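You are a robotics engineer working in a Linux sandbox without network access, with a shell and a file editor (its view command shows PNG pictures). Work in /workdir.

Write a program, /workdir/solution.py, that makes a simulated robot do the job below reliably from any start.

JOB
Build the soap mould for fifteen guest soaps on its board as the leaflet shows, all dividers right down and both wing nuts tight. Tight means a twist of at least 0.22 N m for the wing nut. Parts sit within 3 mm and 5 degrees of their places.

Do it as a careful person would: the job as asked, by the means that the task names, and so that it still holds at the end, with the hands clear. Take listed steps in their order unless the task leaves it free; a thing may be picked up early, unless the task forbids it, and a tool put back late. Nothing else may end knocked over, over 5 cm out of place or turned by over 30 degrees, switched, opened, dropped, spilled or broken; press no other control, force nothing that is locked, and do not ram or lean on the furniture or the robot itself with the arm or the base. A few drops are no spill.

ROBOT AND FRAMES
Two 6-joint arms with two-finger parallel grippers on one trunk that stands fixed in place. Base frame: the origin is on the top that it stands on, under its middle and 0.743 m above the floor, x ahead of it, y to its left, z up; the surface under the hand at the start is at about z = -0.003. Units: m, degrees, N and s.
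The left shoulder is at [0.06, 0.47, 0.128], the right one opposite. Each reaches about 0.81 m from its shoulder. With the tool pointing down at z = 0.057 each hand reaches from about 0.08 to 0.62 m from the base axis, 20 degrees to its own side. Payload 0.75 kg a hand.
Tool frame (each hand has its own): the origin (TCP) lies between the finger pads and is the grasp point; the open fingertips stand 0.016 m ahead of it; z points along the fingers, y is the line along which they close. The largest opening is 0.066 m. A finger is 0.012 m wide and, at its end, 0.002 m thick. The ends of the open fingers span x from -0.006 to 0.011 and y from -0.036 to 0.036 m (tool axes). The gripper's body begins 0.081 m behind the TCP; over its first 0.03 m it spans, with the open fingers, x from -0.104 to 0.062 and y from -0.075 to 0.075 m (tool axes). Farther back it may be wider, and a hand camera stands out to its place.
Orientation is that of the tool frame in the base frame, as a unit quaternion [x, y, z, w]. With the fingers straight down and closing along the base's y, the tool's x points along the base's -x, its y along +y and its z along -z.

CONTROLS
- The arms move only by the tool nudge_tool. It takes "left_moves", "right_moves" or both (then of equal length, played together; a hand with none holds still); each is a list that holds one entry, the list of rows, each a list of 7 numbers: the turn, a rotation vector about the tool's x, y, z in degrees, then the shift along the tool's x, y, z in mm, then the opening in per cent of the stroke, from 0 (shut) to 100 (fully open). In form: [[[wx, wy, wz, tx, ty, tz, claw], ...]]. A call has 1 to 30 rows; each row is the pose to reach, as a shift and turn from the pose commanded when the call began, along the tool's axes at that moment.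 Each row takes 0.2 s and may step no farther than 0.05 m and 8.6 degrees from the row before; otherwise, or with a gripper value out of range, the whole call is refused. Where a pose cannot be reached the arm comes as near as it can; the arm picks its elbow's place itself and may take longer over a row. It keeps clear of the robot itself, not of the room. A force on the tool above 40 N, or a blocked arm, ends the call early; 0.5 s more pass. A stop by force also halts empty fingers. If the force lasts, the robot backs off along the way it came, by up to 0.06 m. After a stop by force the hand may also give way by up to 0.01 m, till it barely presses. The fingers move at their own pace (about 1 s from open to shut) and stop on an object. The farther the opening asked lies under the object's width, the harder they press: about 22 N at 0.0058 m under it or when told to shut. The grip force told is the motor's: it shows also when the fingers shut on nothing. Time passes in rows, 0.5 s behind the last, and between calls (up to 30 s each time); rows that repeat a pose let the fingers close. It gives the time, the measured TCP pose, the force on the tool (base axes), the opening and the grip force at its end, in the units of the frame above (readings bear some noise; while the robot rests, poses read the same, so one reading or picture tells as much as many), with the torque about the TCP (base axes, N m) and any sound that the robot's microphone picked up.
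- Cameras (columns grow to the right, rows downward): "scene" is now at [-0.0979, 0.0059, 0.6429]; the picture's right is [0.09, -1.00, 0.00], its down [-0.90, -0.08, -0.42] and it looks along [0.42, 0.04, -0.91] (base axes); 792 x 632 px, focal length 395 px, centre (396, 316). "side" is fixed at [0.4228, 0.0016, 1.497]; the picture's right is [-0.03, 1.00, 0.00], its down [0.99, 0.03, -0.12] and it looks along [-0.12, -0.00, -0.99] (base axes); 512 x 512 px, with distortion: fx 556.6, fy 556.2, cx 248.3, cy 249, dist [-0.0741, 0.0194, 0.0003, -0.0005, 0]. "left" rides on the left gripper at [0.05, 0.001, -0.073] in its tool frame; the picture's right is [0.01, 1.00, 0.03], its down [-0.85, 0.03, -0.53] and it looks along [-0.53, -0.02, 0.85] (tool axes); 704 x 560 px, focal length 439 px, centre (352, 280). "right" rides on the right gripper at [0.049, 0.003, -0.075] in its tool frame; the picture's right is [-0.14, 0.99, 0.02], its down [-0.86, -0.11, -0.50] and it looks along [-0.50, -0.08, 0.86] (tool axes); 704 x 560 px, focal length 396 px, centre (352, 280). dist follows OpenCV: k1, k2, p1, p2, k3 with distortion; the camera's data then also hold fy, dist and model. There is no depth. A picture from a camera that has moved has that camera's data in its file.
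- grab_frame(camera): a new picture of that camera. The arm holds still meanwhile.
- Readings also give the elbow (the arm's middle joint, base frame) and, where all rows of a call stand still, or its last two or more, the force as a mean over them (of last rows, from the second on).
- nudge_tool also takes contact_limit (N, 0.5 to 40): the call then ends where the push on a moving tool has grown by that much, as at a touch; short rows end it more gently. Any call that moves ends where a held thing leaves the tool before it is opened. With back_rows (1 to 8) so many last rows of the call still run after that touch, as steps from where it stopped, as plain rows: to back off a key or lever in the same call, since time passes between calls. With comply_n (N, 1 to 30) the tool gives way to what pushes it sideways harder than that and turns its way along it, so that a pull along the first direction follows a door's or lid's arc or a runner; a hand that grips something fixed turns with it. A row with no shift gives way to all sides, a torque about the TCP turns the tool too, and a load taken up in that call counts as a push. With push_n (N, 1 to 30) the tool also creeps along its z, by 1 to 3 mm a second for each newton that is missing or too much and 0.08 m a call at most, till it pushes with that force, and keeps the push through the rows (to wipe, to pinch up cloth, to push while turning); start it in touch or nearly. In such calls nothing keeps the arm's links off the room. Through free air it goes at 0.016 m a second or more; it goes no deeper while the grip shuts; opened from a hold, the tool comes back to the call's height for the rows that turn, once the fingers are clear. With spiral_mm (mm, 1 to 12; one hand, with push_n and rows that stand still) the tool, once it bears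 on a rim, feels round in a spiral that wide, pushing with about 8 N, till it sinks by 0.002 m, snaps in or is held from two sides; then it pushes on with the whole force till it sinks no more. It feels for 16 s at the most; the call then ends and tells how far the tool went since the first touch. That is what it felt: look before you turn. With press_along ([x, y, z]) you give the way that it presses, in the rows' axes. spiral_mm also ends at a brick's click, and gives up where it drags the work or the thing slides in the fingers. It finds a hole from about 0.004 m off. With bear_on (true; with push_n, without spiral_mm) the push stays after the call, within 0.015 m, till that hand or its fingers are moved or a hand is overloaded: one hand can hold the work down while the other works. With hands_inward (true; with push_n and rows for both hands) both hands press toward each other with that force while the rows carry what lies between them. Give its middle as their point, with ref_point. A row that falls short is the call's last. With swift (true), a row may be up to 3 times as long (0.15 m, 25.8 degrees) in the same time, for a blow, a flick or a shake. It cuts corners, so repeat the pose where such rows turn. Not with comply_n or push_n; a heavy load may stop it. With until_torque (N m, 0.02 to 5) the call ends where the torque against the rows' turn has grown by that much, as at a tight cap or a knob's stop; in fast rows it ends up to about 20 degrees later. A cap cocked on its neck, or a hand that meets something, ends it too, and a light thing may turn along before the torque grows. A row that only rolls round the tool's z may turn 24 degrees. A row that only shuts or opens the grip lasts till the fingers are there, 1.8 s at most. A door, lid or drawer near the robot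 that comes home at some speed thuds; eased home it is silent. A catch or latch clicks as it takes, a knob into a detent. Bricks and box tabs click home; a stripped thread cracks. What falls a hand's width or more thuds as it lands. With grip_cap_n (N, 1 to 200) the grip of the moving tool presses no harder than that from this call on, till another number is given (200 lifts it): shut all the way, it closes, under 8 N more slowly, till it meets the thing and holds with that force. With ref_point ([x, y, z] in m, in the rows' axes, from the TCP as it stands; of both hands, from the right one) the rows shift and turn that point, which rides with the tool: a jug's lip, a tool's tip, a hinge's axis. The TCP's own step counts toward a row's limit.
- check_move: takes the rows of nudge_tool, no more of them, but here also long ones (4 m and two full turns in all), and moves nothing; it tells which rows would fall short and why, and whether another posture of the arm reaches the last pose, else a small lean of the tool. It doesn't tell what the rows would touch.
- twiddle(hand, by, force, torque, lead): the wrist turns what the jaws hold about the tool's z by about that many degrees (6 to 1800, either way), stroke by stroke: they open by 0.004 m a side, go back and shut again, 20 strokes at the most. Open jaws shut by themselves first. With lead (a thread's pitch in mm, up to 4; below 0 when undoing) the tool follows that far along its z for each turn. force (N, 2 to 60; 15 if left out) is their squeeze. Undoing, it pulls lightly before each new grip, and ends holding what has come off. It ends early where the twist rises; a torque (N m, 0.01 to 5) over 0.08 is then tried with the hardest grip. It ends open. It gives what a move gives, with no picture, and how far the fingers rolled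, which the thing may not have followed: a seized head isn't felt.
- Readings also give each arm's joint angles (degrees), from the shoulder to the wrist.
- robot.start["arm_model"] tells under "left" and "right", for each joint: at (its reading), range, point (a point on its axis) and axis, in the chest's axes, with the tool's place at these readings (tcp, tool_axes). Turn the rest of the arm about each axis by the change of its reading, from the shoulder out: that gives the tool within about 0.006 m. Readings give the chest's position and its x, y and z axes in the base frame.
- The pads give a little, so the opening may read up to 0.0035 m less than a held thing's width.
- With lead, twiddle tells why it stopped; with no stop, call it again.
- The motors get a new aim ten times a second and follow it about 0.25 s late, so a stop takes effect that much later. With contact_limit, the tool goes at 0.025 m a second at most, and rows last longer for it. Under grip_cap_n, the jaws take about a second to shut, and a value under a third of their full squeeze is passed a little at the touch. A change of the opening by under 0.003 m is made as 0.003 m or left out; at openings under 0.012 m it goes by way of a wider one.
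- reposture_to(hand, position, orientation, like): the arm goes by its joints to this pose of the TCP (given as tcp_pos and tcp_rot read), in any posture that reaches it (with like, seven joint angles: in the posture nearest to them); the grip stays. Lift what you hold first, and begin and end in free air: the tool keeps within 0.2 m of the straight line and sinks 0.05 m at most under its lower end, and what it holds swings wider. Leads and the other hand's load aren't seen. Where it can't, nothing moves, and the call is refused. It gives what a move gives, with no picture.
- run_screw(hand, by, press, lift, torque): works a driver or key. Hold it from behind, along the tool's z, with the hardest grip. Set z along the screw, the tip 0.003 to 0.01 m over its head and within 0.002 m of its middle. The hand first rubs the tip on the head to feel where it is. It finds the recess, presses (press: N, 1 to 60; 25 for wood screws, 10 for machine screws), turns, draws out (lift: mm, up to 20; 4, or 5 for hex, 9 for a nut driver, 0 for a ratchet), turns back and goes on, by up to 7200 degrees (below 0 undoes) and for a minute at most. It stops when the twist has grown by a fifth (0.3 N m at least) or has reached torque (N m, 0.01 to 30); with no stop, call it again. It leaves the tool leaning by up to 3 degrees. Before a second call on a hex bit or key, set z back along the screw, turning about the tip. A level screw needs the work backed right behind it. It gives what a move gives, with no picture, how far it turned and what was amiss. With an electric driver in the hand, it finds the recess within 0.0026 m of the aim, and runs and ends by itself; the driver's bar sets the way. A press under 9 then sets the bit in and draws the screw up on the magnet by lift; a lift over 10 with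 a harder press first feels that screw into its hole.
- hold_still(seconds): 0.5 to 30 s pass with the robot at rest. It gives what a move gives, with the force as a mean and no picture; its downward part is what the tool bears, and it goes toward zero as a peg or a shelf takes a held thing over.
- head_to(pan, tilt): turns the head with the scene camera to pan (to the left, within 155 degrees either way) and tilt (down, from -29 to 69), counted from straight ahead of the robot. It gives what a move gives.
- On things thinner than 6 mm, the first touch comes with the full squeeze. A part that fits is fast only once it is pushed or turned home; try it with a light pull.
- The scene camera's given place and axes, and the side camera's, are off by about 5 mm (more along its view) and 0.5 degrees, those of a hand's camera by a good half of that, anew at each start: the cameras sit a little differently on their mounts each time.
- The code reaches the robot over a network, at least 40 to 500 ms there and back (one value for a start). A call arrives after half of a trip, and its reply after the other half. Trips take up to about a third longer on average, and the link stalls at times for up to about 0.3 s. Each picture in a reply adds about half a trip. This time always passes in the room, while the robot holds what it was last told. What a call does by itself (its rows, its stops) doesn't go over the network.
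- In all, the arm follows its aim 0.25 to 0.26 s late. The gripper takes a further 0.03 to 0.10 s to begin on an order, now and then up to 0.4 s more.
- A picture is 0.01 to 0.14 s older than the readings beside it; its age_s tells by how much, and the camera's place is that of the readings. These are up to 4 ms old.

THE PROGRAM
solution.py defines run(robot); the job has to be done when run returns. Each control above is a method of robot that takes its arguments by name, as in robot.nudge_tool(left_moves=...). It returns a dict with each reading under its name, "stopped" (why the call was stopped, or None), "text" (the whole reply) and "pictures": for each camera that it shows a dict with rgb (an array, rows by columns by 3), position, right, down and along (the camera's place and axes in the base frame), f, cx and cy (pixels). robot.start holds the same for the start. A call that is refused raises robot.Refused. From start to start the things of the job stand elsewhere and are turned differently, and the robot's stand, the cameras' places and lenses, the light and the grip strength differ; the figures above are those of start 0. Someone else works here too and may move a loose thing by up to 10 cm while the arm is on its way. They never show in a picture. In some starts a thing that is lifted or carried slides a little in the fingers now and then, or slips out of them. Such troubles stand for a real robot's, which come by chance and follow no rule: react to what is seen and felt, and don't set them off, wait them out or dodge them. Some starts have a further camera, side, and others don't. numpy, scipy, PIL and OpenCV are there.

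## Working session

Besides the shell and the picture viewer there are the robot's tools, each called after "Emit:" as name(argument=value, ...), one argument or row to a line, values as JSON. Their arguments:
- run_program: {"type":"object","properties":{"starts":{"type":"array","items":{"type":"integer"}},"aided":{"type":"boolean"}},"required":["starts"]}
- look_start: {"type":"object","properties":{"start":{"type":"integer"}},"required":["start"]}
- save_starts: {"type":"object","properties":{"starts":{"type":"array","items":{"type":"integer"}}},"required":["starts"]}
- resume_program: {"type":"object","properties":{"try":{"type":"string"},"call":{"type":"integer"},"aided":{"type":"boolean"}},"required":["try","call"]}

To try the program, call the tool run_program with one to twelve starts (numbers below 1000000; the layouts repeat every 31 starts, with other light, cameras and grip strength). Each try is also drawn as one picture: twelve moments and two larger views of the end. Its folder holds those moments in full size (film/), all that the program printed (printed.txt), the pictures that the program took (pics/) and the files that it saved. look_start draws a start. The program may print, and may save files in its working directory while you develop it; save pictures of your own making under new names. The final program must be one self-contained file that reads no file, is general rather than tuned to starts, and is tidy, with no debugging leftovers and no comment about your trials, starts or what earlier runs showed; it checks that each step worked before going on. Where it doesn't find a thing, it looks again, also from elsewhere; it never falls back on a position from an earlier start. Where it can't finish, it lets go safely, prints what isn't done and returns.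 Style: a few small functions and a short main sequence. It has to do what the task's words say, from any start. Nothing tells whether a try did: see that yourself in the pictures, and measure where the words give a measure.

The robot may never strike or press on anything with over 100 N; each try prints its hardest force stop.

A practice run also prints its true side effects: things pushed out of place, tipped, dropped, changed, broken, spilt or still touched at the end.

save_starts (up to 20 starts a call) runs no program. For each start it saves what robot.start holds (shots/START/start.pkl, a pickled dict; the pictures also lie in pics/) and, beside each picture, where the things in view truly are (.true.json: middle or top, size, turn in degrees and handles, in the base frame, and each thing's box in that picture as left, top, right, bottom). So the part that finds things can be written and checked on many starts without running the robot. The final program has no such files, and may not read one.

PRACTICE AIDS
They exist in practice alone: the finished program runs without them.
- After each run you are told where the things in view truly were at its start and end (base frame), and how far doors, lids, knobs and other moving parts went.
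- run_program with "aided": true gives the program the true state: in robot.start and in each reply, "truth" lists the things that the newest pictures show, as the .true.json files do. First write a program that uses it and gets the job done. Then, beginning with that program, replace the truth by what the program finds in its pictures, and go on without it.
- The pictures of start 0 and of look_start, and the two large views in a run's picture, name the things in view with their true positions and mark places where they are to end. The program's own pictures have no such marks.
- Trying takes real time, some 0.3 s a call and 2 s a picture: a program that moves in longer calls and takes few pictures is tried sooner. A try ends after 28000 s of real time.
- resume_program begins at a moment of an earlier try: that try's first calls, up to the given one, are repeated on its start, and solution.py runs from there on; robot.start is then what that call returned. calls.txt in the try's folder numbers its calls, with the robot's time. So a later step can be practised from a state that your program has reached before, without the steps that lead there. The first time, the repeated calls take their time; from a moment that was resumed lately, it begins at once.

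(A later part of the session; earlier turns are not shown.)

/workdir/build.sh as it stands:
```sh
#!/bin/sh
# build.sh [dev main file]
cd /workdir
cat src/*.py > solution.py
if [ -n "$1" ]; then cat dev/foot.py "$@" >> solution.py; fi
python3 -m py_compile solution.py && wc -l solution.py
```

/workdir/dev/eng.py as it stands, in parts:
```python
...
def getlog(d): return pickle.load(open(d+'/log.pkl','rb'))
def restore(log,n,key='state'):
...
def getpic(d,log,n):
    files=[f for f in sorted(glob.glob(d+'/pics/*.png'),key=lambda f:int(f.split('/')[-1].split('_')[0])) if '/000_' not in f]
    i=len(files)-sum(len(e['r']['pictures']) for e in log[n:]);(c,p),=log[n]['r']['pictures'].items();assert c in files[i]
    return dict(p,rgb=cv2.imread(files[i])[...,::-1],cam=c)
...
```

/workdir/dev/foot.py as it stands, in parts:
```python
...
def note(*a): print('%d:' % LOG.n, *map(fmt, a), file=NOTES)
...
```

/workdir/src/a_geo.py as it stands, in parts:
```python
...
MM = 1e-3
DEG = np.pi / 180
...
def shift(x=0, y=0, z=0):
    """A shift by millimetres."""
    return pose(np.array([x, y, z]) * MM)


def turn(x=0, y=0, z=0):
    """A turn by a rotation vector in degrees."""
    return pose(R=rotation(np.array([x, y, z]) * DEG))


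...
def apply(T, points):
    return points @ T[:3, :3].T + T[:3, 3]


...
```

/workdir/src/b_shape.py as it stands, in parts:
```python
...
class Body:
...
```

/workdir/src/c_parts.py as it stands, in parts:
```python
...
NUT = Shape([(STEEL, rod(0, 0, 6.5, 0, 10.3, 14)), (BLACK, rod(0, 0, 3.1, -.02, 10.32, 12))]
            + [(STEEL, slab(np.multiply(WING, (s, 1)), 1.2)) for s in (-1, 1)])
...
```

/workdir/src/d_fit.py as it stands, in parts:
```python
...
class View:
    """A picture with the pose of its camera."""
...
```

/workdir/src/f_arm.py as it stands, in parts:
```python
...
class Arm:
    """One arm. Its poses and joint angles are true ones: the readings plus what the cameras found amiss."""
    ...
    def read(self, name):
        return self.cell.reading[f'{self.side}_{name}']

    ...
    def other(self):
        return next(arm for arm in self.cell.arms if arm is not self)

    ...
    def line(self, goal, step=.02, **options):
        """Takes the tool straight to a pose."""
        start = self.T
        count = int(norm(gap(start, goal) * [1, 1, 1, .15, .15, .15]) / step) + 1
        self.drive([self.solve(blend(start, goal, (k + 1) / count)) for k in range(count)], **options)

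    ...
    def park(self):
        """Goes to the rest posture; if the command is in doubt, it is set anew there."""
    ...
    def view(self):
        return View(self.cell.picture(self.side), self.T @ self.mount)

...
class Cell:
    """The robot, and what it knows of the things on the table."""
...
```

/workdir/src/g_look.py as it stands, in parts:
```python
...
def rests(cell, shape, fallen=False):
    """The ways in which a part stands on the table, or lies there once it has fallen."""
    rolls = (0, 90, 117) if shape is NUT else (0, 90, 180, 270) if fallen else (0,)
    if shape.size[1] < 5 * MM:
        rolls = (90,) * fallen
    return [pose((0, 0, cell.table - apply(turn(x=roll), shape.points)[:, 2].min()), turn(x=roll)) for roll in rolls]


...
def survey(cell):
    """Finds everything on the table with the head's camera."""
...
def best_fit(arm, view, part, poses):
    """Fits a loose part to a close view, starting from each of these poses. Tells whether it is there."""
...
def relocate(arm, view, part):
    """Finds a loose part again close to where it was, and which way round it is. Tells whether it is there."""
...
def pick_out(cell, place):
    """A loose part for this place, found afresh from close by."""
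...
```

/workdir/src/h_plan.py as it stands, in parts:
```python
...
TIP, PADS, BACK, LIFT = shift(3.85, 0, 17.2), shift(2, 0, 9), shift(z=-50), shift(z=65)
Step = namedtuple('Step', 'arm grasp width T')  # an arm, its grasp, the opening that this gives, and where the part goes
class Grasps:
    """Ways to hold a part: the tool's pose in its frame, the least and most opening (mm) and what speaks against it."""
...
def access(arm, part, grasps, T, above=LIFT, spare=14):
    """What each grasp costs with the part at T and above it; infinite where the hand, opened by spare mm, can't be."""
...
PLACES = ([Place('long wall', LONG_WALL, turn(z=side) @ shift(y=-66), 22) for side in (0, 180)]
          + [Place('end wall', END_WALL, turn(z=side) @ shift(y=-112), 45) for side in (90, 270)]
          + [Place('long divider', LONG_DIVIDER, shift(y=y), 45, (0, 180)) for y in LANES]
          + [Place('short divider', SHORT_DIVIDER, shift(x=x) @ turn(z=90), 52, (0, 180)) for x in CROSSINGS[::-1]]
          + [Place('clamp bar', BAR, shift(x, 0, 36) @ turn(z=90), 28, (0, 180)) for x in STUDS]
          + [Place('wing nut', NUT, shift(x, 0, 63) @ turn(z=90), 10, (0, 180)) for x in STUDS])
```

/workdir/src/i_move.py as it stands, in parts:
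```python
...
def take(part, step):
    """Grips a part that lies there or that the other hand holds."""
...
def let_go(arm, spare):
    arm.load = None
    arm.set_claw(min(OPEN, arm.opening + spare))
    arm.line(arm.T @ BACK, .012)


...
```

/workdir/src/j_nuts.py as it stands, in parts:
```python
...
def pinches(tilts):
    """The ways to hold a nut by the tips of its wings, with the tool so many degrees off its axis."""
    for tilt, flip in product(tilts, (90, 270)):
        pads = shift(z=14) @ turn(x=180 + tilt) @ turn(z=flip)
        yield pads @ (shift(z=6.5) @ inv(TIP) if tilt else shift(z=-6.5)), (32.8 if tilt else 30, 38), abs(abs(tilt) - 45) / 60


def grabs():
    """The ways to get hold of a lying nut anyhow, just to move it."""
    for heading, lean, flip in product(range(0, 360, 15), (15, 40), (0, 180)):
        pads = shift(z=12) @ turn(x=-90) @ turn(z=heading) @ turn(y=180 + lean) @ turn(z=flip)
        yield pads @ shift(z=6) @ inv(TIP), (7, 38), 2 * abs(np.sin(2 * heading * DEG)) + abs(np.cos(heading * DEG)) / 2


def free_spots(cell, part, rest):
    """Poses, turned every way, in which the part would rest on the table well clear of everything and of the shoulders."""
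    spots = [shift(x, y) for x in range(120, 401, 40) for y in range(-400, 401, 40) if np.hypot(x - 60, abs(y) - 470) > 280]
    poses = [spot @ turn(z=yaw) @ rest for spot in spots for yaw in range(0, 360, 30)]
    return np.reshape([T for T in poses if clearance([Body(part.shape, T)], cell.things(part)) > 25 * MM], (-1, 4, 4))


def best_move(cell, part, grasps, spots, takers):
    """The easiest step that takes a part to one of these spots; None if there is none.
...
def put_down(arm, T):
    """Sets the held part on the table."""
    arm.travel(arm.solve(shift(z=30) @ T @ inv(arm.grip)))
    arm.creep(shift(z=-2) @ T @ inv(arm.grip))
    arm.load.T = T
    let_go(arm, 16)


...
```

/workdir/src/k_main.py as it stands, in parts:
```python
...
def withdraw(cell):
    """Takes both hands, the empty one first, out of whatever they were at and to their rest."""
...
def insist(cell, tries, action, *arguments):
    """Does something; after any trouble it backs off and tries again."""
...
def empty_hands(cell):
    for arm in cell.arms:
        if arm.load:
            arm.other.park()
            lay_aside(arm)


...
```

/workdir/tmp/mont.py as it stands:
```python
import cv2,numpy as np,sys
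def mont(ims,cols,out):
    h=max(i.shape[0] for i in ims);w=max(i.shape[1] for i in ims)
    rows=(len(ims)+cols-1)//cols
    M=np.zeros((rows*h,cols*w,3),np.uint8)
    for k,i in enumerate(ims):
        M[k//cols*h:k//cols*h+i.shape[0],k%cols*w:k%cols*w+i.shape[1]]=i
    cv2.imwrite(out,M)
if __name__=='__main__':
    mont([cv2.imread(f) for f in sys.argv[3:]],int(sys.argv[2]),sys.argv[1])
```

```bash
cd /workdir && cat > dev/m20.py <<'E'
def main(robot):
    cell = Cell(robot); withdraw(cell); survey(cell)
    for arm in cell.arms: insist(cell, 3, calibrate, arm)
    rng = np.random.default_rng(int(cell.table * 1e7) % 1000)
    def trial(k):
        empty_hands(cell)
        nut = pick_out(cell, PLACES[-1]); nut.tries += 5
        if nut.T[2, 2] > .9: nut.tries += 100; return
        aim = [12, 14, 16, 18, 20][k % 5]
        for tilt in ([45, 60] if k % 3 else [60, 45]):
            ways = []
            for t, flip in product((tilt, -tilt), (90, 270)):
                g = shift(z=aim) @ turn(x=180 + t) @ turn(z=flip) @ shift(z=6.5) @ inv(TIP)
                if g[2, 0] > 0: ways.append((g, (20, 38), 0))
            G = Grasps(ways)
            costs = np.array([access(a, nut, G, nut.T) for a in cell.arms])
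            if costs.min() < 9: break
        else: nut.tries += 100; return
        a, j = np.unravel_index(costs.argmin(), costs.shape); arm = cell.arms[a]; arm.other.park()
        take(nut, Step(arm, G.poses[j], G.widths[j], None))
        lean = np.arcsin(best_fit.dbg[1][2, 0]) / DEG
        o, T, w, f = arm.opening, arm.T, apply(arm.grip, np.array([0, 0, 15 * MM])) / MM, arm.read('force')[2]
        arm.view()
        try:
            arm.line(LIFT @ arm.T, .012); arm.view(); arm.line(shift(z=3) @ T, .012); ok = 1
        except Trouble: ok = 0
        note('PINCH', tilt, aim, o, ok, w[[0, 2]], round(lean), round(np.arccos(nut.T[2, 2]) / DEG), round(f))
        let_go(arm, 16)
    for k in range(15):
        insist(cell, 3, trial, k); cell.setbacks = 0
E
./build.sh dev/m20.py
```

```text
1715 solution.py
```

Emit:
run_program(
  starts=[32,34,35,37],
  aided=true,
)

```text
start 32: the program ran to its end; ended at 355 s after 101 calls; force stops 0; side effects: none; picture: runs/032_start32/film.png
truly, at the start (base frame, m): long wall middle [0.315, 0.257, 0.014], turned -9.0 degrees; end wall middle [0.382, 0.158, 0.014], turned 129.0 degrees; long wall middle [0.288, 0.324, 0.014], turned -176.0 degrees; end wall middle [0.435, 0.022, 0.014], turned -99.0 degrees; long divider middle [0.265, -0.185, 0.021], turned -2.0 degrees; long divider middle [0.264, -0.221, 0.021], turned -2.0 degrees; short divider middle [0.263, -0.257, 0.021], turned -2.0 degrees; short divider middle [0.262, -0.293, 0.021], turned -2.0 degrees; short divider middle [0.261, -0.329, 0.021], turned -2.0 degrees; short divider middle [0.259, -0.365, 0.021], turned -2.0 degrees; clamp bar middle [0.451, 0.458, 0.002], turned 80.0 degrees; clamp bar middle [0.225, 0.513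, 0.002], turned -30.0 degrees; wing nut middle [0.145, 0.177, -0.002], turned 89.0 degrees; wing nut middle [0.003, 0.311, -0.002], turned 64.0 degrees; leaflet middle [0.594, 0.02, 0.124], turned -91.0 degrees; cornflower jar middle [0.604, -0.361, 0.048], turned -31.0 degrees
truly, at the end (base frame, m): long wall middle [0.315, 0.257, 0.014], turned -9.0 degrees; end wall middle [0.382, 0.158, 0.014], turned 129.0 degrees; long wall middle [0.288, 0.324, 0.014], turned -176.0 degrees; end wall middle [0.435, 0.022, 0.014], turned -99.0 degrees; long divider middle [0.265, -0.185, 0.021], turned -2.0 degrees; long divider middle [0.264, -0.221, 0.021], turned -2.0 degrees; short divider middle [0.263, -0.257, 0.021], turned -2.0 degrees; short divider middle [0.262, -0.293, 0.021], turned -2.0 degrees; short divider middle [0.261, -0.329, 0.021], turned -2.0 degrees; short divider middle [0.259, -0.365, 0.021], turned -2.0 degrees; clamp bar middle [0.451, 0.458, 0.002], turned 80.0 degrees; clamp bar middle [0.225, 0.513, 0.002], turned -30.0 degrees; wing nut middle [0.145, 0.177, -0.002], turned 89.0 degrees; wing nut middle [0.003, 0.311, -0.002], turned 64.0 degrees; cornflower jar middle [0.604, -0.361, 0.048], turned -31.0 degrees; soap flake jar middle [0.623, -0.514, 0.048], turned -105.0 degrees

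start 34: the program ran to its end; ended at 335 s after 78 calls; force stops 0; side effects: none; picture: runs/032_start34/film.png
truly, at the start (base frame, m): long wall middle [0.307, 0.252, 0.016], turned 9.0 degrees; end wall middle [0.134, -0.065, 0.016], turned -68.0 degrees; long wall middle [0.225, 0.29, 0.016], turned 12.0 degrees; end wall middle [0.413, 0.208, 0.016], turned -164.0 degrees; long divider middle [0.327, -0.21, 0.024], turned 9.0 degrees; long divider middle [0.333, -0.246, 0.024], turned 9.0 degrees; short divider middle [0.338, -0.281, 0.024], turned 9.0 degrees; short divider middle [0.344, -0.317, 0.024], turned 9.0 degrees; short divider middle [0.35, -0.352, 0.024], turned 9.0 degrees; short divider middle [0.355, -0.388, 0.024], turned 9.0 degrees; clamp bar middle [0.38, 0.385, 0.004], turned 115.0 degrees; clamp bar middle [0.322, 0.464, 0.004], turned -45.0 degrees; wing nut middle [0.163, 0.347, 0.004], turned -104.0 degrees; wing nut middle [0.041, 0.267, 0.001], turned -173.0 degrees; leaflet middle [0.574, -0.029, 0.126], turned -68.0 degrees
truly, at the end (base frame, m): long wall middle [0.307, 0.252, 0.016], turned 9.0 degrees; end wall middle [0.134, -0.065, 0.016], turned -68.0 degrees; long wall middle [0.225, 0.29, 0.016], turned 12.0 degrees; end wall middle [0.413, 0.208, 0.016], turned -164.0 degrees; long divider middle [0.327, -0.21, 0.024], turned 9.0 degrees; long divider middle [0.333, -0.246, 0.024], turned 9.0 degrees; short divider middle [0.338, -0.281, 0.024], turned 9.0 degrees; short divider middle [0.344, -0.317, 0.024], turned 9.0 degrees; short divider middle [0.35, -0.352, 0.024], turned 9.0 degrees; short divider middle [0.355, -0.388, 0.024], turned 9.0 degrees; clamp bar middle [0.38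, 0.385, 0.004], turned 115.0 degrees; clamp bar middle [0.322, 0.464, 0.004], turned -45.0 degrees; wing nut middle [0.163, 0.347, 0.004], turned -104.0 degrees; wing nut middle [0.041, 0.267, 0.001], turned -173.0 degrees

start 35: the program ran to its end; ended at 306 s after 79 calls; force stops 0; side effects: none; picture: runs/032_start35/film.png
truly, at the start (base frame, m): long wall middle [0.085, 0.29, 0.019], turned 14.0 degrees; end wall middle [0.514, -0.142, 0.019], turned 92.0 degrees; long wall middle [0.129, 0.102, 0.019], turned -174.0 degrees; end wall middle [0.458, -0.192, 0.019], turned -54.0 degrees; long divider middle [0.351, -0.291, 0.026], turned 6.0 degrees; long divider middle [0.355, -0.327, 0.026], turned 6.0 degrees; short divider middle [0.359, -0.362, 0.026], turned 6.0 degrees; short divider middle [0.362, -0.398, 0.026], turned 6.0 degrees; short divider middle [0.369, -0.433, 0.026], turned 6.0 degrees; short divider middle [0.342, -0.471, 0.026], turned 6.0 degrees; clamp bar middle [0.362, 0.218, 0.007], turned -83.0 degrees; clamp bar middle [0.351, 0.407, 0.007], turned -100.0 degrees; wing nut middle [0.242, 0.232, 0.003], turned 27.0 degrees; wing nut middle [0.231, 0.385, 0.003], turned 60.0 degrees; leaflet middle [0.629, 0.045, 0.129], turned -86.0 degrees
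truly, at the end (base frame, m): long wall middle [0.085, 0.29, 0.019], turned 14.0 degrees; end wall middle [0.514, -0.142, 0.019], turned 92.0 degrees; long wall middle [0.129, 0.102, 0.019], turned -174.0 degrees; end wall middle [0.458, -0.192, 0.019], turned -54.0 degrees; long divider middle [0.351, -0.291, 0.026], turned 6.0 degrees; long divider middle [0.355, -0.327, 0.026], turned 6.0 degrees; short divider middle [0.359, -0.362, 0.026], turned 6.0 degrees; short divider middle [0.362, -0.398, 0.026], turned 6.0 degrees; short divider middle [0.369, -0.433, 0.026], turned 6.0 degrees; short divider middle [0.342, -0.471, 0.026], turned 6.0 degrees; clamp bar middle [0.362, 0.218, 0.007], turned -83.0 degrees; clamp bar middle [0.351, 0.407, 0.007], turned -100.0 degrees; wing nut middle [0.242, 0.232, 0.003], turned 27.0 degrees; wing nut middle [0.231, 0.385, 0.003], turned 60.0 degrees

start 37: the program ran to its end; ended at 470 s after 118 calls; force stops 0; side effects: none; picture: runs/032_start37/film.png
truly, at the start (base frame, m): long wall middle [0.139, 0.164, 0.016], turned -97.0 degrees; end wall middle [0.413, 0.109, 0.016], turned 87.0 degrees; long wall middle [0.443, 0.312, 0.016], turned -11.0 degrees; end wall middle [0.425, -0.069, 0.016], turned -67.0 degrees; long divider middle [0.258, -0.191, 0.024], turned -11.0 degrees; long divider middle [0.251, -0.226, 0.024], turned -11.0 degrees; short divider middle [0.244, -0.261, 0.024], turned -11.0 degrees; short divider middle [0.238, -0.297, 0.024], turned -11.0 degrees; short divider middle [0.231, -0.332, 0.024], turned -11.0 degrees; short divider middle [0.22, -0.368, 0.024], turned -11.0 degrees; clamp bar middle [0.365, 0.203, 0.004], turned 88.0 degrees; clamp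 bar middle [0.464, 0.462, 0.004], turned 95.0 degrees; wing nut middle [0.301, 0.41, 0.001], turned -106.0 degrees; wing nut middle [0.213, 0.411, 0.001], turned -5.0 degrees; leaflet middle [0.616, -0.022, 0.126], turned -100.0 degrees; cornflower jar middle [0.496, -0.443, 0.05], turned -81.0 degrees
truly, at the end (base frame, m): long wall middle [0.139, 0.164, 0.016], turned -97.0 degrees; end wall middle [0.413, 0.109, 0.016], turned 87.0 degrees; long wall middle [0.443, 0.312, 0.016], turned -11.0 degrees; end wall middle [0.425, -0.069, 0.016], turned -67.0 degrees; long divider middle [0.258, -0.191, 0.024], turned -11.0 degrees; long divider middle [0.251, -0.226, 0.024], turned -11.0 degrees; short divider middle [0.244, -0.261, 0.024], turned -11.0 degrees; short divider middle [0.238, -0.297, 0.024], turned -11.0 degrees; short divider middle [0.231, -0.332, 0.024], turned -11.0 degrees; short divider middle [0.22, -0.368, 0.024], turned -11.0 degrees; clamp bar middle [0.365, 0.203, 0.004], turned 88.0 degrees; clamp bar middle [0.464, 0.462, 0.004], turned 95.0 degrees; wing nut middle [0.301, 0.41, 0.001], turned -106.0 degrees; wing nut middle [0.213, 0.411, 0.001], turned -5.0 degrees; cornflower jar middle [0.496, -0.443, 0.05], turned -81.0 degrees; soap flake jar middle [0.558, -0.564, 0.05], turned -103.0 degrees
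```

```bash
cd /workdir && cat runs/032*/notes.txt | cut -c1-200 | head -20; cd dev; python3 -c "
from eng import *
for t,f in product((45,-45),(90,270)):
    g=shift(z=14)@turn(x=180+t)@turn(z=f);print(t,f,g[:3,:3].round(2).tolist())
"
```

```text
101: wall 318 cpu 83 clock 354.9
78: wall 306 cpu 82 clock 334.9
79: wall 283 cpu 81 clock 306.4
4: find .73 [476.8 -116.6 8.9] [.00 .00 1.0]
118: wall 383 cpu 84 clock 469.5
45 90 [[0.0, -1.0, 0.0], [-0.71, -0.0, 0.71], [-0.71, -0.0, -0.71]]
45 270 [[-0.0, 1.0, 0.0], [0.71, 0.0, 0.71], [0.71, 0.0, -0.71]]
-45 90 [[0.0, -1.0, 0.0], [-0.71, -0.0, -0.71], [0.71, 0.0, -0.71]]
-45 270 [[-0.0, 1.0, 0.0], [0.71, 0.0, -0.71], [-0.71, -0.0, -0.71]]
```

```bash
cd /workdir/dev; grep -n "def " eng.py; python3 -c "
from eng import *
log=getlog('/workdir/runs/032_start37')
print([e['name'][:2] for e in log[-80:]])
m=max(k for k in range(len(log)) if 'after' in log[k]);c=restore(log,m,'after')
Arm.allowed=lambda s,j: True
for nut in c.loose:
  if nut.shape is NUT:
    print(nut.T)
    G=Grasps(pinches([45,-45,60,-60]))
    print(np.array([access(a, nut, G, nut.T) for a in c.arms]))
"; cat ../runs/032_start37/printed.txt | head
```

```text
7:def load(run):
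18:def draw(view,bodies,others=(),crop=None,s=2,gam=1):
25:def sh(g): return np.r_[g[:3]/MM,g[3:]/DEG].round(2)
27:def refine(make,par,items,reaches=(6,4,3,2,2),sig=1.,hide=None):
54:def tcp(r,s): return pose(r[s+'_tcp_pos'],Rotation.from_quat(r[s+'_tcp_rot']).as_matrix())
56:def jr(r,s): return np.radians(r[s+'_joint angles'])[[0,1,3,4,5,6]]*([1]*6 if s=='right' else [-1,1,1,-1,1,-1])
57:def wire(view,bodies,gam=.6,col=(0,255,0)):
64:def scenes(start=False):
74:def name_of(b): return next(k for k,v in SHAPES.items() if v is b.shape)
76:    def __init__(s,r): s.start=r
77:def getlog(d): return pickle.load(open(d+'/log.pkl','rb'))
78:def restore(log,n,key='state'):
87:def getpic(d,log,n):
91:def note(*a): pass
['nu', 'gr', 'nu', 'nu', 'gr', 'nu', 'nu', 'nu', 'gr', 'nu', 'nu', 'gr', 'nu', 'nu', 'gr', 'nu', 'nu', 'nu', 'gr', 'nu', 'nu', 'nu', 'nu', 'gr', 'nu', 'nu', 'gr', 'ch', 'ch', 'nu', 'nu', 'gr', 'nu', 'nu', 'gr', 'ch', 'ch', 'nu', 'nu', 'gr', 'nu', 'nu', 'gr', 'ch', 'ch', 'nu', 'nu', 'gr', 'nu', 'nu', 'gr', 'ch', 'ch', 'nu', 'nu', 'gr', 'nu', 'nu', 'gr', 'ch', 'ch', 'nu', 'nu', 'gr', 'nu', 'nu', 'gr', 'ch', 'ch', 'nu', 'nu', 'gr', 'nu', 'nu', 'gr', 'ch', 'ch', 'nu', 'nu', 'gr']
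[[-0.27  0.   -0.96  0.31]
 [-0.96 -0.    0.27  0.42]
 [ 0.    1.    0.    0.  ]
 [ 0.    0.    0.    1.  ]]
[[inf inf inf inf inf inf inf inf]
 [inf inf inf inf inf inf inf inf]]
[[ 1.    0.   -0.07  0.21]
 [-0.07  0.   -1.    0.43]
 [ 0.    1.    0.    0.  ]
 [ 0.    0.    0.    1.  ]]
[[ inf  inf 0.67  inf  inf  inf 0.3  0.32]
 [ inf  inf  inf  inf  inf  inf  inf  inf]]
```

```bash
cd /workdir && python3 - <<'E'
s=open('dev/m20.py').read()
s=s.replace("        else: nut.tries += 100; return\n","""        else:
            G = Grasps([w for w in pinches([45, -45]) if w[0][2, 0] > 0])
            move = best_move(cell, nut, Grasps(grabs()), free_spots(cell, nut, rests(cell, NUT)[1]), [(a, G, 0) for a in cell.arms])
            if not move: nut.tries += 100; return
            move.arm.other.park(); take(nut, move); move.arm.line(LIFT @ move.arm.T, .012); put_down(move.arm, move.T); nut.tries -= 5; return
""").replace("range(15)","range(20)")
open('dev/m20.py','w').write(s)
E
./build.sh dev/m20.py
```

```text
1719 solution.py
```

Emit:
run_program(
  starts=[32,34,35,37],
  aided=true,
)

```text
start 32: the program ran to its end; ended at 460 s after 197 calls; force stops 0; side effects: none; picture: runs/033_start32/film.png
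truly, at the start (base frame, m): long wall middle [0.315, 0.257, 0.014], turned -9.0 degrees; end wall middle [0.382, 0.158, 0.014], turned 129.0 degrees; long wall middle [0.288, 0.324, 0.014], turned -176.0 degrees; end wall middle [0.435, 0.022, 0.014], turned -99.0 degrees; long divider middle [0.265, -0.185, 0.021], turned -2.0 degrees; long divider middle [0.264, -0.221, 0.021], turned -2.0 degrees; short divider middle [0.263, -0.257, 0.021], turned -2.0 degrees; short divider middle [0.262, -0.293, 0.021], turned -2.0 degrees; short divider middle [0.261, -0.329, 0.021], turned -2.0 degrees; short divider middle [0.259, -0.365, 0.021], turned -2.0 degrees; clamp bar middle [0.451, 0.458, 0.002], turned 80.0 degrees; clamp bar middle [0.225, 0.513, 0.002], turned -30.0 degrees; wing nut middle [0.145, 0.177, -0.002], turned 89.0 degrees; wing nut middle [0.003, 0.311, -0.002], turned 64.0 degrees; leaflet middle [0.594, 0.02, 0.124], turned -91.0 degrees; cornflower jar middle [0.604, -0.361, 0.048], turned -31.0 degrees
truly, at the end (base frame, m): long wall middle [0.315, 0.257, 0.014], turned -9.0 degrees; end wall middle [0.382, 0.158, 0.014], turned 129.0 degrees; long wall middle [0.288, 0.324, 0.014], turned -176.0 degrees; end wall middle [0.435, 0.022, 0.014], turned -99.0 degrees; long divider middle [0.265, -0.185, 0.021], turned -2.0 degrees; long divider middle [0.264, -0.221, 0.021], turned -2.0 degrees; short divider middle [0.263, -0.257, 0.021], turned -2.0 degrees; short divider middle [0.262, -0.293, 0.021], turned -2.0 degrees; short divider middle [0.261, -0.329, 0.021], turned -2.0 degrees; short divider middle [0.259, -0.365, 0.021], turned -2.0 degrees; clamp bar middle [0.451, 0.458, 0.002], turned 80.0 degrees; clamp bar middle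 [0.225, 0.513, 0.002], turned -30.0 degrees; wing nut middle [0.136, 0.152, -0.003], turned -22.0 degrees; wing nut middle [-0.085, 0.306, -0.002], turned 81.0 degrees; cornflower jar middle [0.604, -0.361, 0.048], turned -31.0 degrees; soap flake jar middle [0.623, -0.514, 0.048], turned -105.0 degrees
<run_path>.Trouble: the fingers did not close on the part 0.0

start 34: the program ran to its end; ended at 789 s after 283 calls; force stops 0; side effects: none; picture: runs/033_start34/film.png
truly, at the start (base frame, m): long wall middle [0.307, 0.252, 0.016], turned 9.0 degrees; end wall middle [0.134, -0.065, 0.016], turned -68.0 degrees; long wall middle [0.225, 0.29, 0.016], turned 12.0 degrees; end wall middle [0.413, 0.208, 0.016], turned -164.0 degrees; long divider middle [0.327, -0.21, 0.024], turned 9.0 degrees; long divider middle [0.333, -0.246, 0.024], turned 9.0 degrees; short divider middle [0.338, -0.281, 0.024], turned 9.0 degrees; short divider middle [0.344, -0.317, 0.024], turned 9.0 degrees; short divider middle [0.35, -0.352, 0.024], turned 9.0 degrees; short divider middle [0.355, -0.388, 0.024], turned 9.0 degrees; clamp bar middle [0.38, 0.385, 0.004], turned 115.0 degrees; clamp bar middle [0.322, 0.464, 0.004], turned -45.0 degrees; wing nut middle [0.163, 0.347, 0.004], turned -104.0 degrees; wing nut middle [0.041, 0.267, 0.001], turned -173.0 degrees; leaflet middle [0.574, -0.029, 0.126], turned -68.0 degrees
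truly, at the end (base frame, m): long wall middle [0.307, 0.252, 0.016], turned 9.0 degrees; end wall middle [0.134, -0.065, 0.016], turned -68.0 degrees; long wall middle [0.225, 0.29, 0.016], turned 12.0 degrees; end wall middle [0.413, 0.208, 0.016], turned -164.0 degrees; long divider middle [0.327, -0.21, 0.024], turned 9.0 degrees; long divider middle [0.333, -0.246, 0.024], turned 9.0 degrees; short divider middle [0.338, -0.281, 0.024], turned 9.0 degrees; short divider middle [0.344, -0.317, 0.024], turned 9.0 degrees; short divider middle [0.35, -0.352, 0.024], turned 9.0 degrees; short divider middle [0.355, -0.388, 0.024], turned 9.0 degrees; clamp bar middle [0.38, 0.385, 0.004], turned 115.0 degrees; clamp bar middle [0.322, 0.464, 0.004], turned -45.0 degrees; wing nut middle [0.163, 0.347, 0.004], turned -104.0 degrees; wing nut middle [0.152, 0.157, 0.004], turned 78.0 degrees; leaflet middle [0.574, -0.029, 0.126], turned -68.0 degrees
<run_path>.Trouble: the part is no longer where it was

start 35: the program ran to its end; ended at 976 s after 416 calls; force stops 0; side effects: none; picture: runs/033_start35/film.png
truly, at the start (base frame, m): long wall middle [0.085, 0.29, 0.019], turned 14.0 degrees; end wall middle [0.514, -0.142, 0.019], turned 92.0 degrees; long wall middle [0.129, 0.102, 0.019], turned -174.0 degrees; end wall middle [0.458, -0.192, 0.019], turned -54.0 degrees; long divider middle [0.351, -0.291, 0.026], turned 6.0 degrees; long divider middle [0.355, -0.327, 0.026], turned 6.0 degrees; short divider middle [0.359, -0.362, 0.026], turned 6.0 degrees; short divider middle [0.362, -0.398, 0.026], turned 6.0 degrees; short divider middle [0.369, -0.433, 0.026], turned 6.0 degrees; short divider middle [0.342,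 -0.471, 0.026], turned 6.0 degrees; clamp bar middle [0.362, 0.218, 0.007], turned -83.0 degrees; clamp bar middle [0.351, 0.407, 0.007], turned -100.0 degrees; wing nut middle [0.242, 0.232, 0.003], turned 27.0 degrees; wing nut middle [0.231, 0.385, 0.003], turned 60.0 degrees; leaflet middle [0.629, 0.045, 0.129], turned -86.0 degrees
truly, at the end (base frame, m): long wall middle [0.085, 0.29, 0.019], turned 14.0 degrees; end wall middle [0.514, -0.142, 0.019], turned 92.0 degrees; long wall middle [0.129, 0.102, 0.019], turned -174.0 degrees; end wall middle [0.458, -0.192, 0.019], turned -54.0 degrees; long divider middle [0.351, -0.291, 0.026], turned 6.0 degrees; long divider middle [0.355, -0.327, 0.026], turned 6.0 degrees; short divider middle [0.359, -0.362, 0.026], turned 6.0 degrees; short divider middle [0.362, -0.398, 0.026], turned 6.0 degrees; short divider middle [0.369, -0.433, 0.026], turned 6.0 degrees; short divider middle [0.342, -0.471, 0.026], turned 6.0 degrees; clamp bar middle [0.361, 0.224, 0.007], turned -86.0 degrees; clamp bar middle [0.351, 0.407, 0.007], turned -100.0 degrees; wing nut middle [0.197, 0.204, 0.006], turned 51.0 degrees; wing nut middle [0.338, 0.299, 0.003], turned -28.0 degrees; leaflet middle [0.629, 0.045, 0.129], turned -86.0 degrees
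<run_path>.Trouble: the fingers did not close on the part 0.0

start 37: the program ran to its end; ended at 671 s after 231 calls; force stops 0; side effects: none; picture: runs/033_start37/film.png
truly, at the start (base frame, m): long wall middle [0.139, 0.164, 0.016], turned -97.0 degrees; end wall middle [0.413, 0.109, 0.016], turned 87.0 degrees; long wall middle [0.443, 0.312, 0.016], turned -11.0 degrees; end wall middle [0.425, -0.069, 0.016], turned -67.0 degrees; long divider middle [0.258, -0.191, 0.024], turned -11.0 degrees; long divider middle [0.251, -0.226, 0.024], turned -11.0 degrees; short divider middle [0.244, -0.261, 0.024], turned -11.0 degrees; short divider middle [0.238, -0.297, 0.024], turned -11.0 degrees; short divider middle [0.231, -0.332, 0.024], turned -11.0 degrees; short divider middle [0.22, -0.368, 0.024], turned -11.0 degrees; clamp bar middle [0.365, 0.203, 0.004], turned 88.0 degrees; clamp bar middle [0.464, 0.462, 0.004], turned 95.0 degrees; wing nut middle [0.301, 0.41, 0.001], turned -106.0 degrees; wing nut middle [0.213, 0.411, 0.001], turned -5.0 degrees; leaflet middle [0.616, -0.022, 0.126], turned -100.0 degrees; cornflower jar middle [0.496, -0.443, 0.05], turned -81.0 degrees
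truly, at the end (base frame, m): long wall middle [0.139, 0.164, 0.016], turned -97.0 degrees; end wall middle [0.413, 0.109, 0.016], turned 87.0 degrees; long wall middle [0.443, 0.312, 0.016], turned -11.0 degrees; end wall middle [0.425, -0.069, 0.016], turned -67.0 degrees; long divider middle [0.258, -0.191, 0.024], turned -11.0 degrees; long divider middle [0.251, -0.226, 0.024], turned -11.0 degrees; short divider middle [0.244, -0.261, 0.024], turned -11.0 degrees; short divider middle [0.238, -0.297, 0.024], turned -11.0 degrees; short divider middle [0.231, -0.332, 0.024], turned -11.0 degrees; short divider middle [0.22, -0.368, 0.024], turned -11.0 degrees; clamp bar middle [0.365, 0.203, 0.004], turned 88.0 degrees; clamp bar middle [0.464, 0.462, 0.004], turned 95.0 degrees; wing nut middle [0.405, 0.36, 0.004], turned -89.0 degrees; wing nut middle [0.242, 0.243, 0.0], turned -179.0 degrees; cornflower jar middle [0.496, -0.443, 0.05], turned -81.0 degrees; soap flake jar middle [0.558, -0.564, 0.05], turned -103.0 degrees
<run_path>.Trouble: the part is no longer where it was
```

```bash
cd /workdir && for d in runs/033*; do echo $d; grep -E "^[0-9]+:" $d/notes.txt | cut -c1-90; done
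```

```text
runs/033_start32
79: best_fit .75
106: STOPPED stopped in row 1 (left hand): the held thing left the tool; the commanded pos
106: TROUBLE trial 1 stopped in row 1 (left hand): the held thing left the tool; the comma
185: best_fit 0
185: TROUBLE trial 2 the part is no longer where it was
197: TROUBLE trial 3 the fingers did not close on the part 0.0
197: ~~~~~~^^^^^^^^^^^^^^^^^^^
197: wall 378 cpu 80 clock 460.4
runs/033_start34
84: best_fit .75
92: STOPPED stopped in row 4 (left hand): the held thing left the tool; the commanded pose
92: PINCH 45 16 33.5 0 [4.1 13.2] -15 90 8
107: STOPPED stopped in row 3 (left hand): the held thing left the tool; the commanded pos
107: PINCH 60 18 33.1 0 [2.1 13.9] -18 90 12
145: PINCH 45 12 33.8 1 [6.6 11.2] -17 90 1
162: PINCH 60 14 33.8 1 [4.0 13.3] -15 90 1
177: STOPPED stopped in row 3 (left hand): the held thing left the tool; the commanded pos
177: PINCH 45 16 32.8 0 [3.7 16.0] -17 90 4
182: best_fit .33
182: LETDOWN [111.5 161.9 6.9]
187: find .93 [149.5 140.5 6.0] [.95 -.31 .00]
191: best_fit .75
220: STOPPED stopped in row 3 (left hand): the held thing left the tool; the commanded pos
220: PINCH 60 20 33.1 0 [.56 15.3] -15 90 11
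227: best_fit .73
236: STOPPED stopped in row 4 (left hand): the held thing left the tool; the commanded pos
236: PINCH 45 12 33.5 0 [5.2 11.4] -15 90 3
241: best_fit .40
241: LETDOWN [119.2 153.8 7.9]
246: find .87 [156.5 149.7 10.9] [.00 .00 1.0]
249: best_fit .58
249: LETDOWN [156.5 149.7 10.9]
253: find .88 [156.6 149.7 10.9] [.00 .00 1.0]
255: best_fit .68
258: best_fit .55
258: TROUBLE trial 1 the part is no longer where it was
263: best_fit .63
265: best_fit .57
265: TROUBLE trial 2 the part is no longer where it was
270: best_fit .55
270: LETDOWN [151.3 153.0 6.6]
274: find .77 [430.1 222.2 11.2] [.00 .00 1.0]
276: best_fit .55
276: LETDOWN [430.1 222.2 11.2]
279: find .77 [396.5 207.8 9.9] [.00 .00 1.0]
283: best_fit .58
283: TROUBLE trial 3 the part is no longer where it was
283: l, k); cell.setbacks = 0
283: wall 687 cpu 174 clock 788.4
runs/033_start35
83: PINCH 45 14 33.4 1 [6.2 10.8] -17 90 8
166: TROUBLE trial 1 the fingers did not close on the part 0.0
182: STOPPED stopped in row 2 (left hand): the held thing left the tool; the commanded pos
182: PINCH 60 18 32.7 0 [5.0 13.0] -16 90 13
218: PINCH 45 12 33.4 1 [6.5 11.1] 16 90 3
222: best_fit .32
222: LETDOWN [191.6 198.0 14.5]
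227: find .85 [208.8 162.8 13.1] [.40 -.80 -.45]
259: STOPPED stopped in row 3 (left hand): the held thing left the tool; the commanded pos
259: PINCH 45 16 33.4 0 [5.4 12.1] -16 90 10
264: best_fit .20
264: LETDOWN [188.0 198.2 31.6]
269: find .97 [234.8 207.1 13.6] [.85 .53 .00]
281: TROUBLE trial 1 the fingers did not close on the part 18.2
317: STOPPED stopped in row 3 (left hand): the held thing left the tool; the commanded pos
317: PINCH 60 20 33.1 0 [1.2 15.4] -14 90 14
334: STOPPED stopped in row 5 (left hand): the held thing left the tool; the commanded pos
334: PINCH 45 12 33.4 0 [5.6 10.6] -16 90 5
369: STOPPED stopped in row 4 (left hand): the held thing left the tool; the commanded pos
369: PINCH 60 16 33.1 0 [4.7 12.8] 15 90 11
385: TROUBLE trial 1 the fingers did not close on the part 0.0
400: TROUBLE trial 2 the fingers did not close on the part 0.0
416: TROUBLE trial 3 the fingers did not close on the part 0.0
416: 719, in main
416: wall 818 cpu 199 clock 976.2
runs/033_start37
4: find .73 [476.8 -116.6 8.9] [.00 .00 1.0]
89: STOPPED stopped in row 4 (left hand): the held thing left the tool; the commanded pose
89: TROUBLE trial 1 stopped in row 4 (left hand): the held thing left the tool; the comman
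160: best_fit 0
160: LETDOWN [311.0 274.8 2.9]
163: find .97 [267.2 260.4 3.0] [.07 -1.00 .00]
176: STOPPED stopped in row 4 (left hand): the held thing left the tool; the commanded pos
176: PINCH 60 16 33.5 0 [3.4 12.2] 15 90 12
203: best_fit .59
203: TROUBLE trial 1 the part is no longer where it was
208: best_fit .36
208: LETDOWN [402.7 412.9 2.5]
211: find .97 [410.4 370.9 1.5] [.87 .19 -.45]
218: best_fit .57
218: TROUBLE trial 1 the part is no longer where it was
225: best_fit .58
225: TROUBLE trial 2 the part is no longer where it was
231: best_fit .60
231: TROUBLE trial 3 the part is no longer where it was
231: 
231: wall 575 cpu 133 clock 670.6
```

```bash
cd /workdir/dev && sed -n 76,92p eng.py && cat > np.py <<'E'
"""np.py runs: nut pinches"""
from eng import *
L=[]
for a in sys.argv[1:]:
    d=glob.glob('/workdir/runs/%03d_start%s'%(int(a.split('_')[0]),a.split('_')[1]))[0];log=getlog(d)
    for n in range(5,len(log)-3):
        e=log[n]
        if e['name']!='nudge_tool': continue
        s=next(iter(e['kw']))[:-6];p=next(x for x in log[n-1::-1] if 'left_opening' in x['r'])
        if e['kw'][s+'_moves'][0][-1][6]>0 or p['r'][s+'_opening']<.045: continue
        m=max(k for k in range(n) if 'after' in log[k]);c=restore(log,m,'after');arm=c.arms[s=='right'];r0=c.reading;c.reading=e['r']
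        nut=min(c.loose,key=lambda b:norm(b.middle-arm.T[:3,3]),default=None)
        if not nut or nut.shape is not NUT or arm.T[2,3]>.05 or nut.T[2,2]>.9: continue
        T=arm.T;o=arm.opening;f=arm.read('force')[2];c.reading=r0
        relocate(arm,View(getpic(d,log,m),arm.T@arm.mount),Body(NUT,nut.T));N=best_fit.dbg[1]
        w=apply(inv(T)@nut.T,np.array([0,0,15*MM]))/MM;u=T[:3,:3].T@nut.T[:3,2]
        L.append((round(np.arctan2(u[0],-u[2])/DEG),round(np.arccos(abs(T[:3,1]@nut.T[:3,0]))/DEG),round(np.arccos(nut.T[2,2])/DEG),abs(round(np.arcsin(N[2,0])/DEG)),round(o,1),int(log[n+1]['r'].get(s+'_opening',1)>.003),round(w[0]),round(w[2]),a[3:]+':%d'%n))
print('; '.join(' '.join(map(str,x)) for x in sorted(L)))
E
python3 np.py 30_31 30_32 30_34 30_35 30_36 30_37
```

```text
    def __init__(s,r): s.start=r
def getlog(d): return pickle.load(open(d+'/log.pkl','rb'))
def restore(log,n,key='state'):
    c=Cell(Fake(log[0]['r']));st=log[n][key]
    c.reading=next(e['r'] for e in log[n::-1] if 'left_tcp_pos' in e['r'])
    c.table=st['table']
    for k in('mould','loose','fixtures'): setattr(c,k,[Body(SHAPES[a],T) for a,T in st[k]])
    c.board=c.mould[0] if c.mould else None
    for a,d in zip(c.arms,st['arms']):
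        vars(a).update(d);a.load=None if d['load'] is None else c.loose[d['load']]
    return c
def getpic(d,log,n):
    files=[f for f in sorted(glob.glob(d+'/pics/*.png'),key=lambda f:int(f.split('/')[-1].split('_')[0])) if '/000_' not in f]
    i=len(files)-sum(len(e['r']['pictures']) for e in log[n:]);(c,p),=log[n]['r']['pictures'].items();assert c in files[i]
    return dict(p,rgb=cv2.imread(files[i])[...,::-1],cam=c)
def note(*a): pass
-130 0 117 1 34.6 1 2 14 32:1428; -130 0 117 2 34.6 1 3 14 32:1371; -105 0 90 1 34.6 1 2 16 32:1005; -75 0 90 15 34.6 1 0 12 35:928; -75 0 117 0 34.6 1 -1 14 32:1028; -60 0 90 1 34.3 1 0 12 36:765; -60 0 90 1 34.6 1 3 13 35:1285; -60 0 90 2 34.6 1 3 14 32:1276; -60 0 90 19 33.3 1 0 15 32:1049; -50 0 90 3 34.5 1 2 14 37:1125; 45 0 90 1 34.5 1 5 12 31:687; 45 0 90 15 33.4 1 5 13 35:1014; 45 0 90 15 33.6 0 5 12 32:1411; 45 0 90 16 33.4 0 5 11 35:991; 45 0 90 17 33.5 0 5 11 37:1160; 45 0 90 17 33.5 1 5 12 37:840; 45 0 90 17 33.6 0 6 12 32:1390; 45 0 90 18 33.5 0 6 11 37:1144; 45 0 90 18 33.8 1 6 12 34:1016; 45 1 90 12 33.0 0 6 10 32:1447; 45 1 90 15 33.4 1 6 11 35:947; 45 1 90 18 33.3 1 5 13 36:1037; 75 15 117 0 30.4 1 10 15 35:972; 105 0 90 0 34.6 1 6 12 36:1016; 105 0 90 1 34.6 1 7 13 34:998; 105 0 90 11 34.5 1 8 13 37:820; 105 45 90 0 2.0 1 7 13 31:925
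```

```bash
cd /workdir/dev && cat v.py; python3 np.py 33_32 33_34 33_35 33_37 | tr ';' '\n' | grep -vE "^ ?(45|60) " | tr '\n' ';'
```

```text
"""v.py run n... : pictures at calls n with the model as known at the next picture (+) or then"""
from eng import *
if os.path.exists("/workdir/tmp/m.png"): os.remove("/workdir/tmp/m.png")
ims=[];S=float(os.environ.get('S',1))
for a in sys.argv[1:]:
    if '_' in a: d=glob.glob('/workdir/runs/%03d_start%s'%(int(a.split('_')[0]),a.split('_')[1]))[0];log=getlog(d);continue
    n=int(a.rstrip('+-'))
    while log[n]['name']!='grab_frame': n-=1
    p=getpic(d,log,n);c=restore(log,n,'after' if a[-1]=='+' else 'state')
    arm=next((x for x in c.arms if x.side==p['cam']),None)
    v=View(p,arm.T@arm.mount if arm else camera_pose(p))
    im=p['rgb'][...,::-1].copy() if a[-1]=='-' else draw(v,c.mould+c.loose,c.hands(),s=1,gam=.8)
    cv2.putText(im,str(n),(5,20),0,.7,(0,255,255),2);ims.append(cv2.resize(im,None,fx=S,fy=S,interpolation=cv2.INTER_AREA))
mont(ims,min(len(ims),int(os.environ.get('C',2))),'/workdir/tmp/m.png')
-145 90 90 15 12.5 1 4 12 37:150; -105 0 90 1 34.6 1 1 16 32:65; -105 0 90 11 33.4 1 3 13 35:238; -105 0 90 15 33.5 1 1 16 34:198; -105 0 90 18 33.4 1 2 14 35:296; -105 0 90 18 33.5 1 0 14 37:190; -105 0 117 0 34.6 1 2 16 32:86; -105 0 117 1 34.6 1 0 16 35:349; -105 1 90 2 34.6 1 1 14 35:60; -105 1 117 3 34.6 1 1 18 34:121; -75 0 90 3 34.6 1 2 12 35:148; -74 75 90 11 17.9 1 2 12 35:195; -54 90 90 17 11.2 1 4 13 34:72; 44 0 90 18 33.4 1 6 11 35:214; 46 0 90 15 0.0 1 2 19 35:400; 46 0 90 18 0.0 1 2 17 35:385; 46 1 90 15 18.2 1 5 16 35:281; 105 0 90 1 34.5 1 6 14 37:70;
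```

```bash
cd /workdir/dev && S=.6 C=3 python3 v.py 33_34 249- 258- 33_37 203- 218- 225- 33_32 185-
```

```text
(no output)
```

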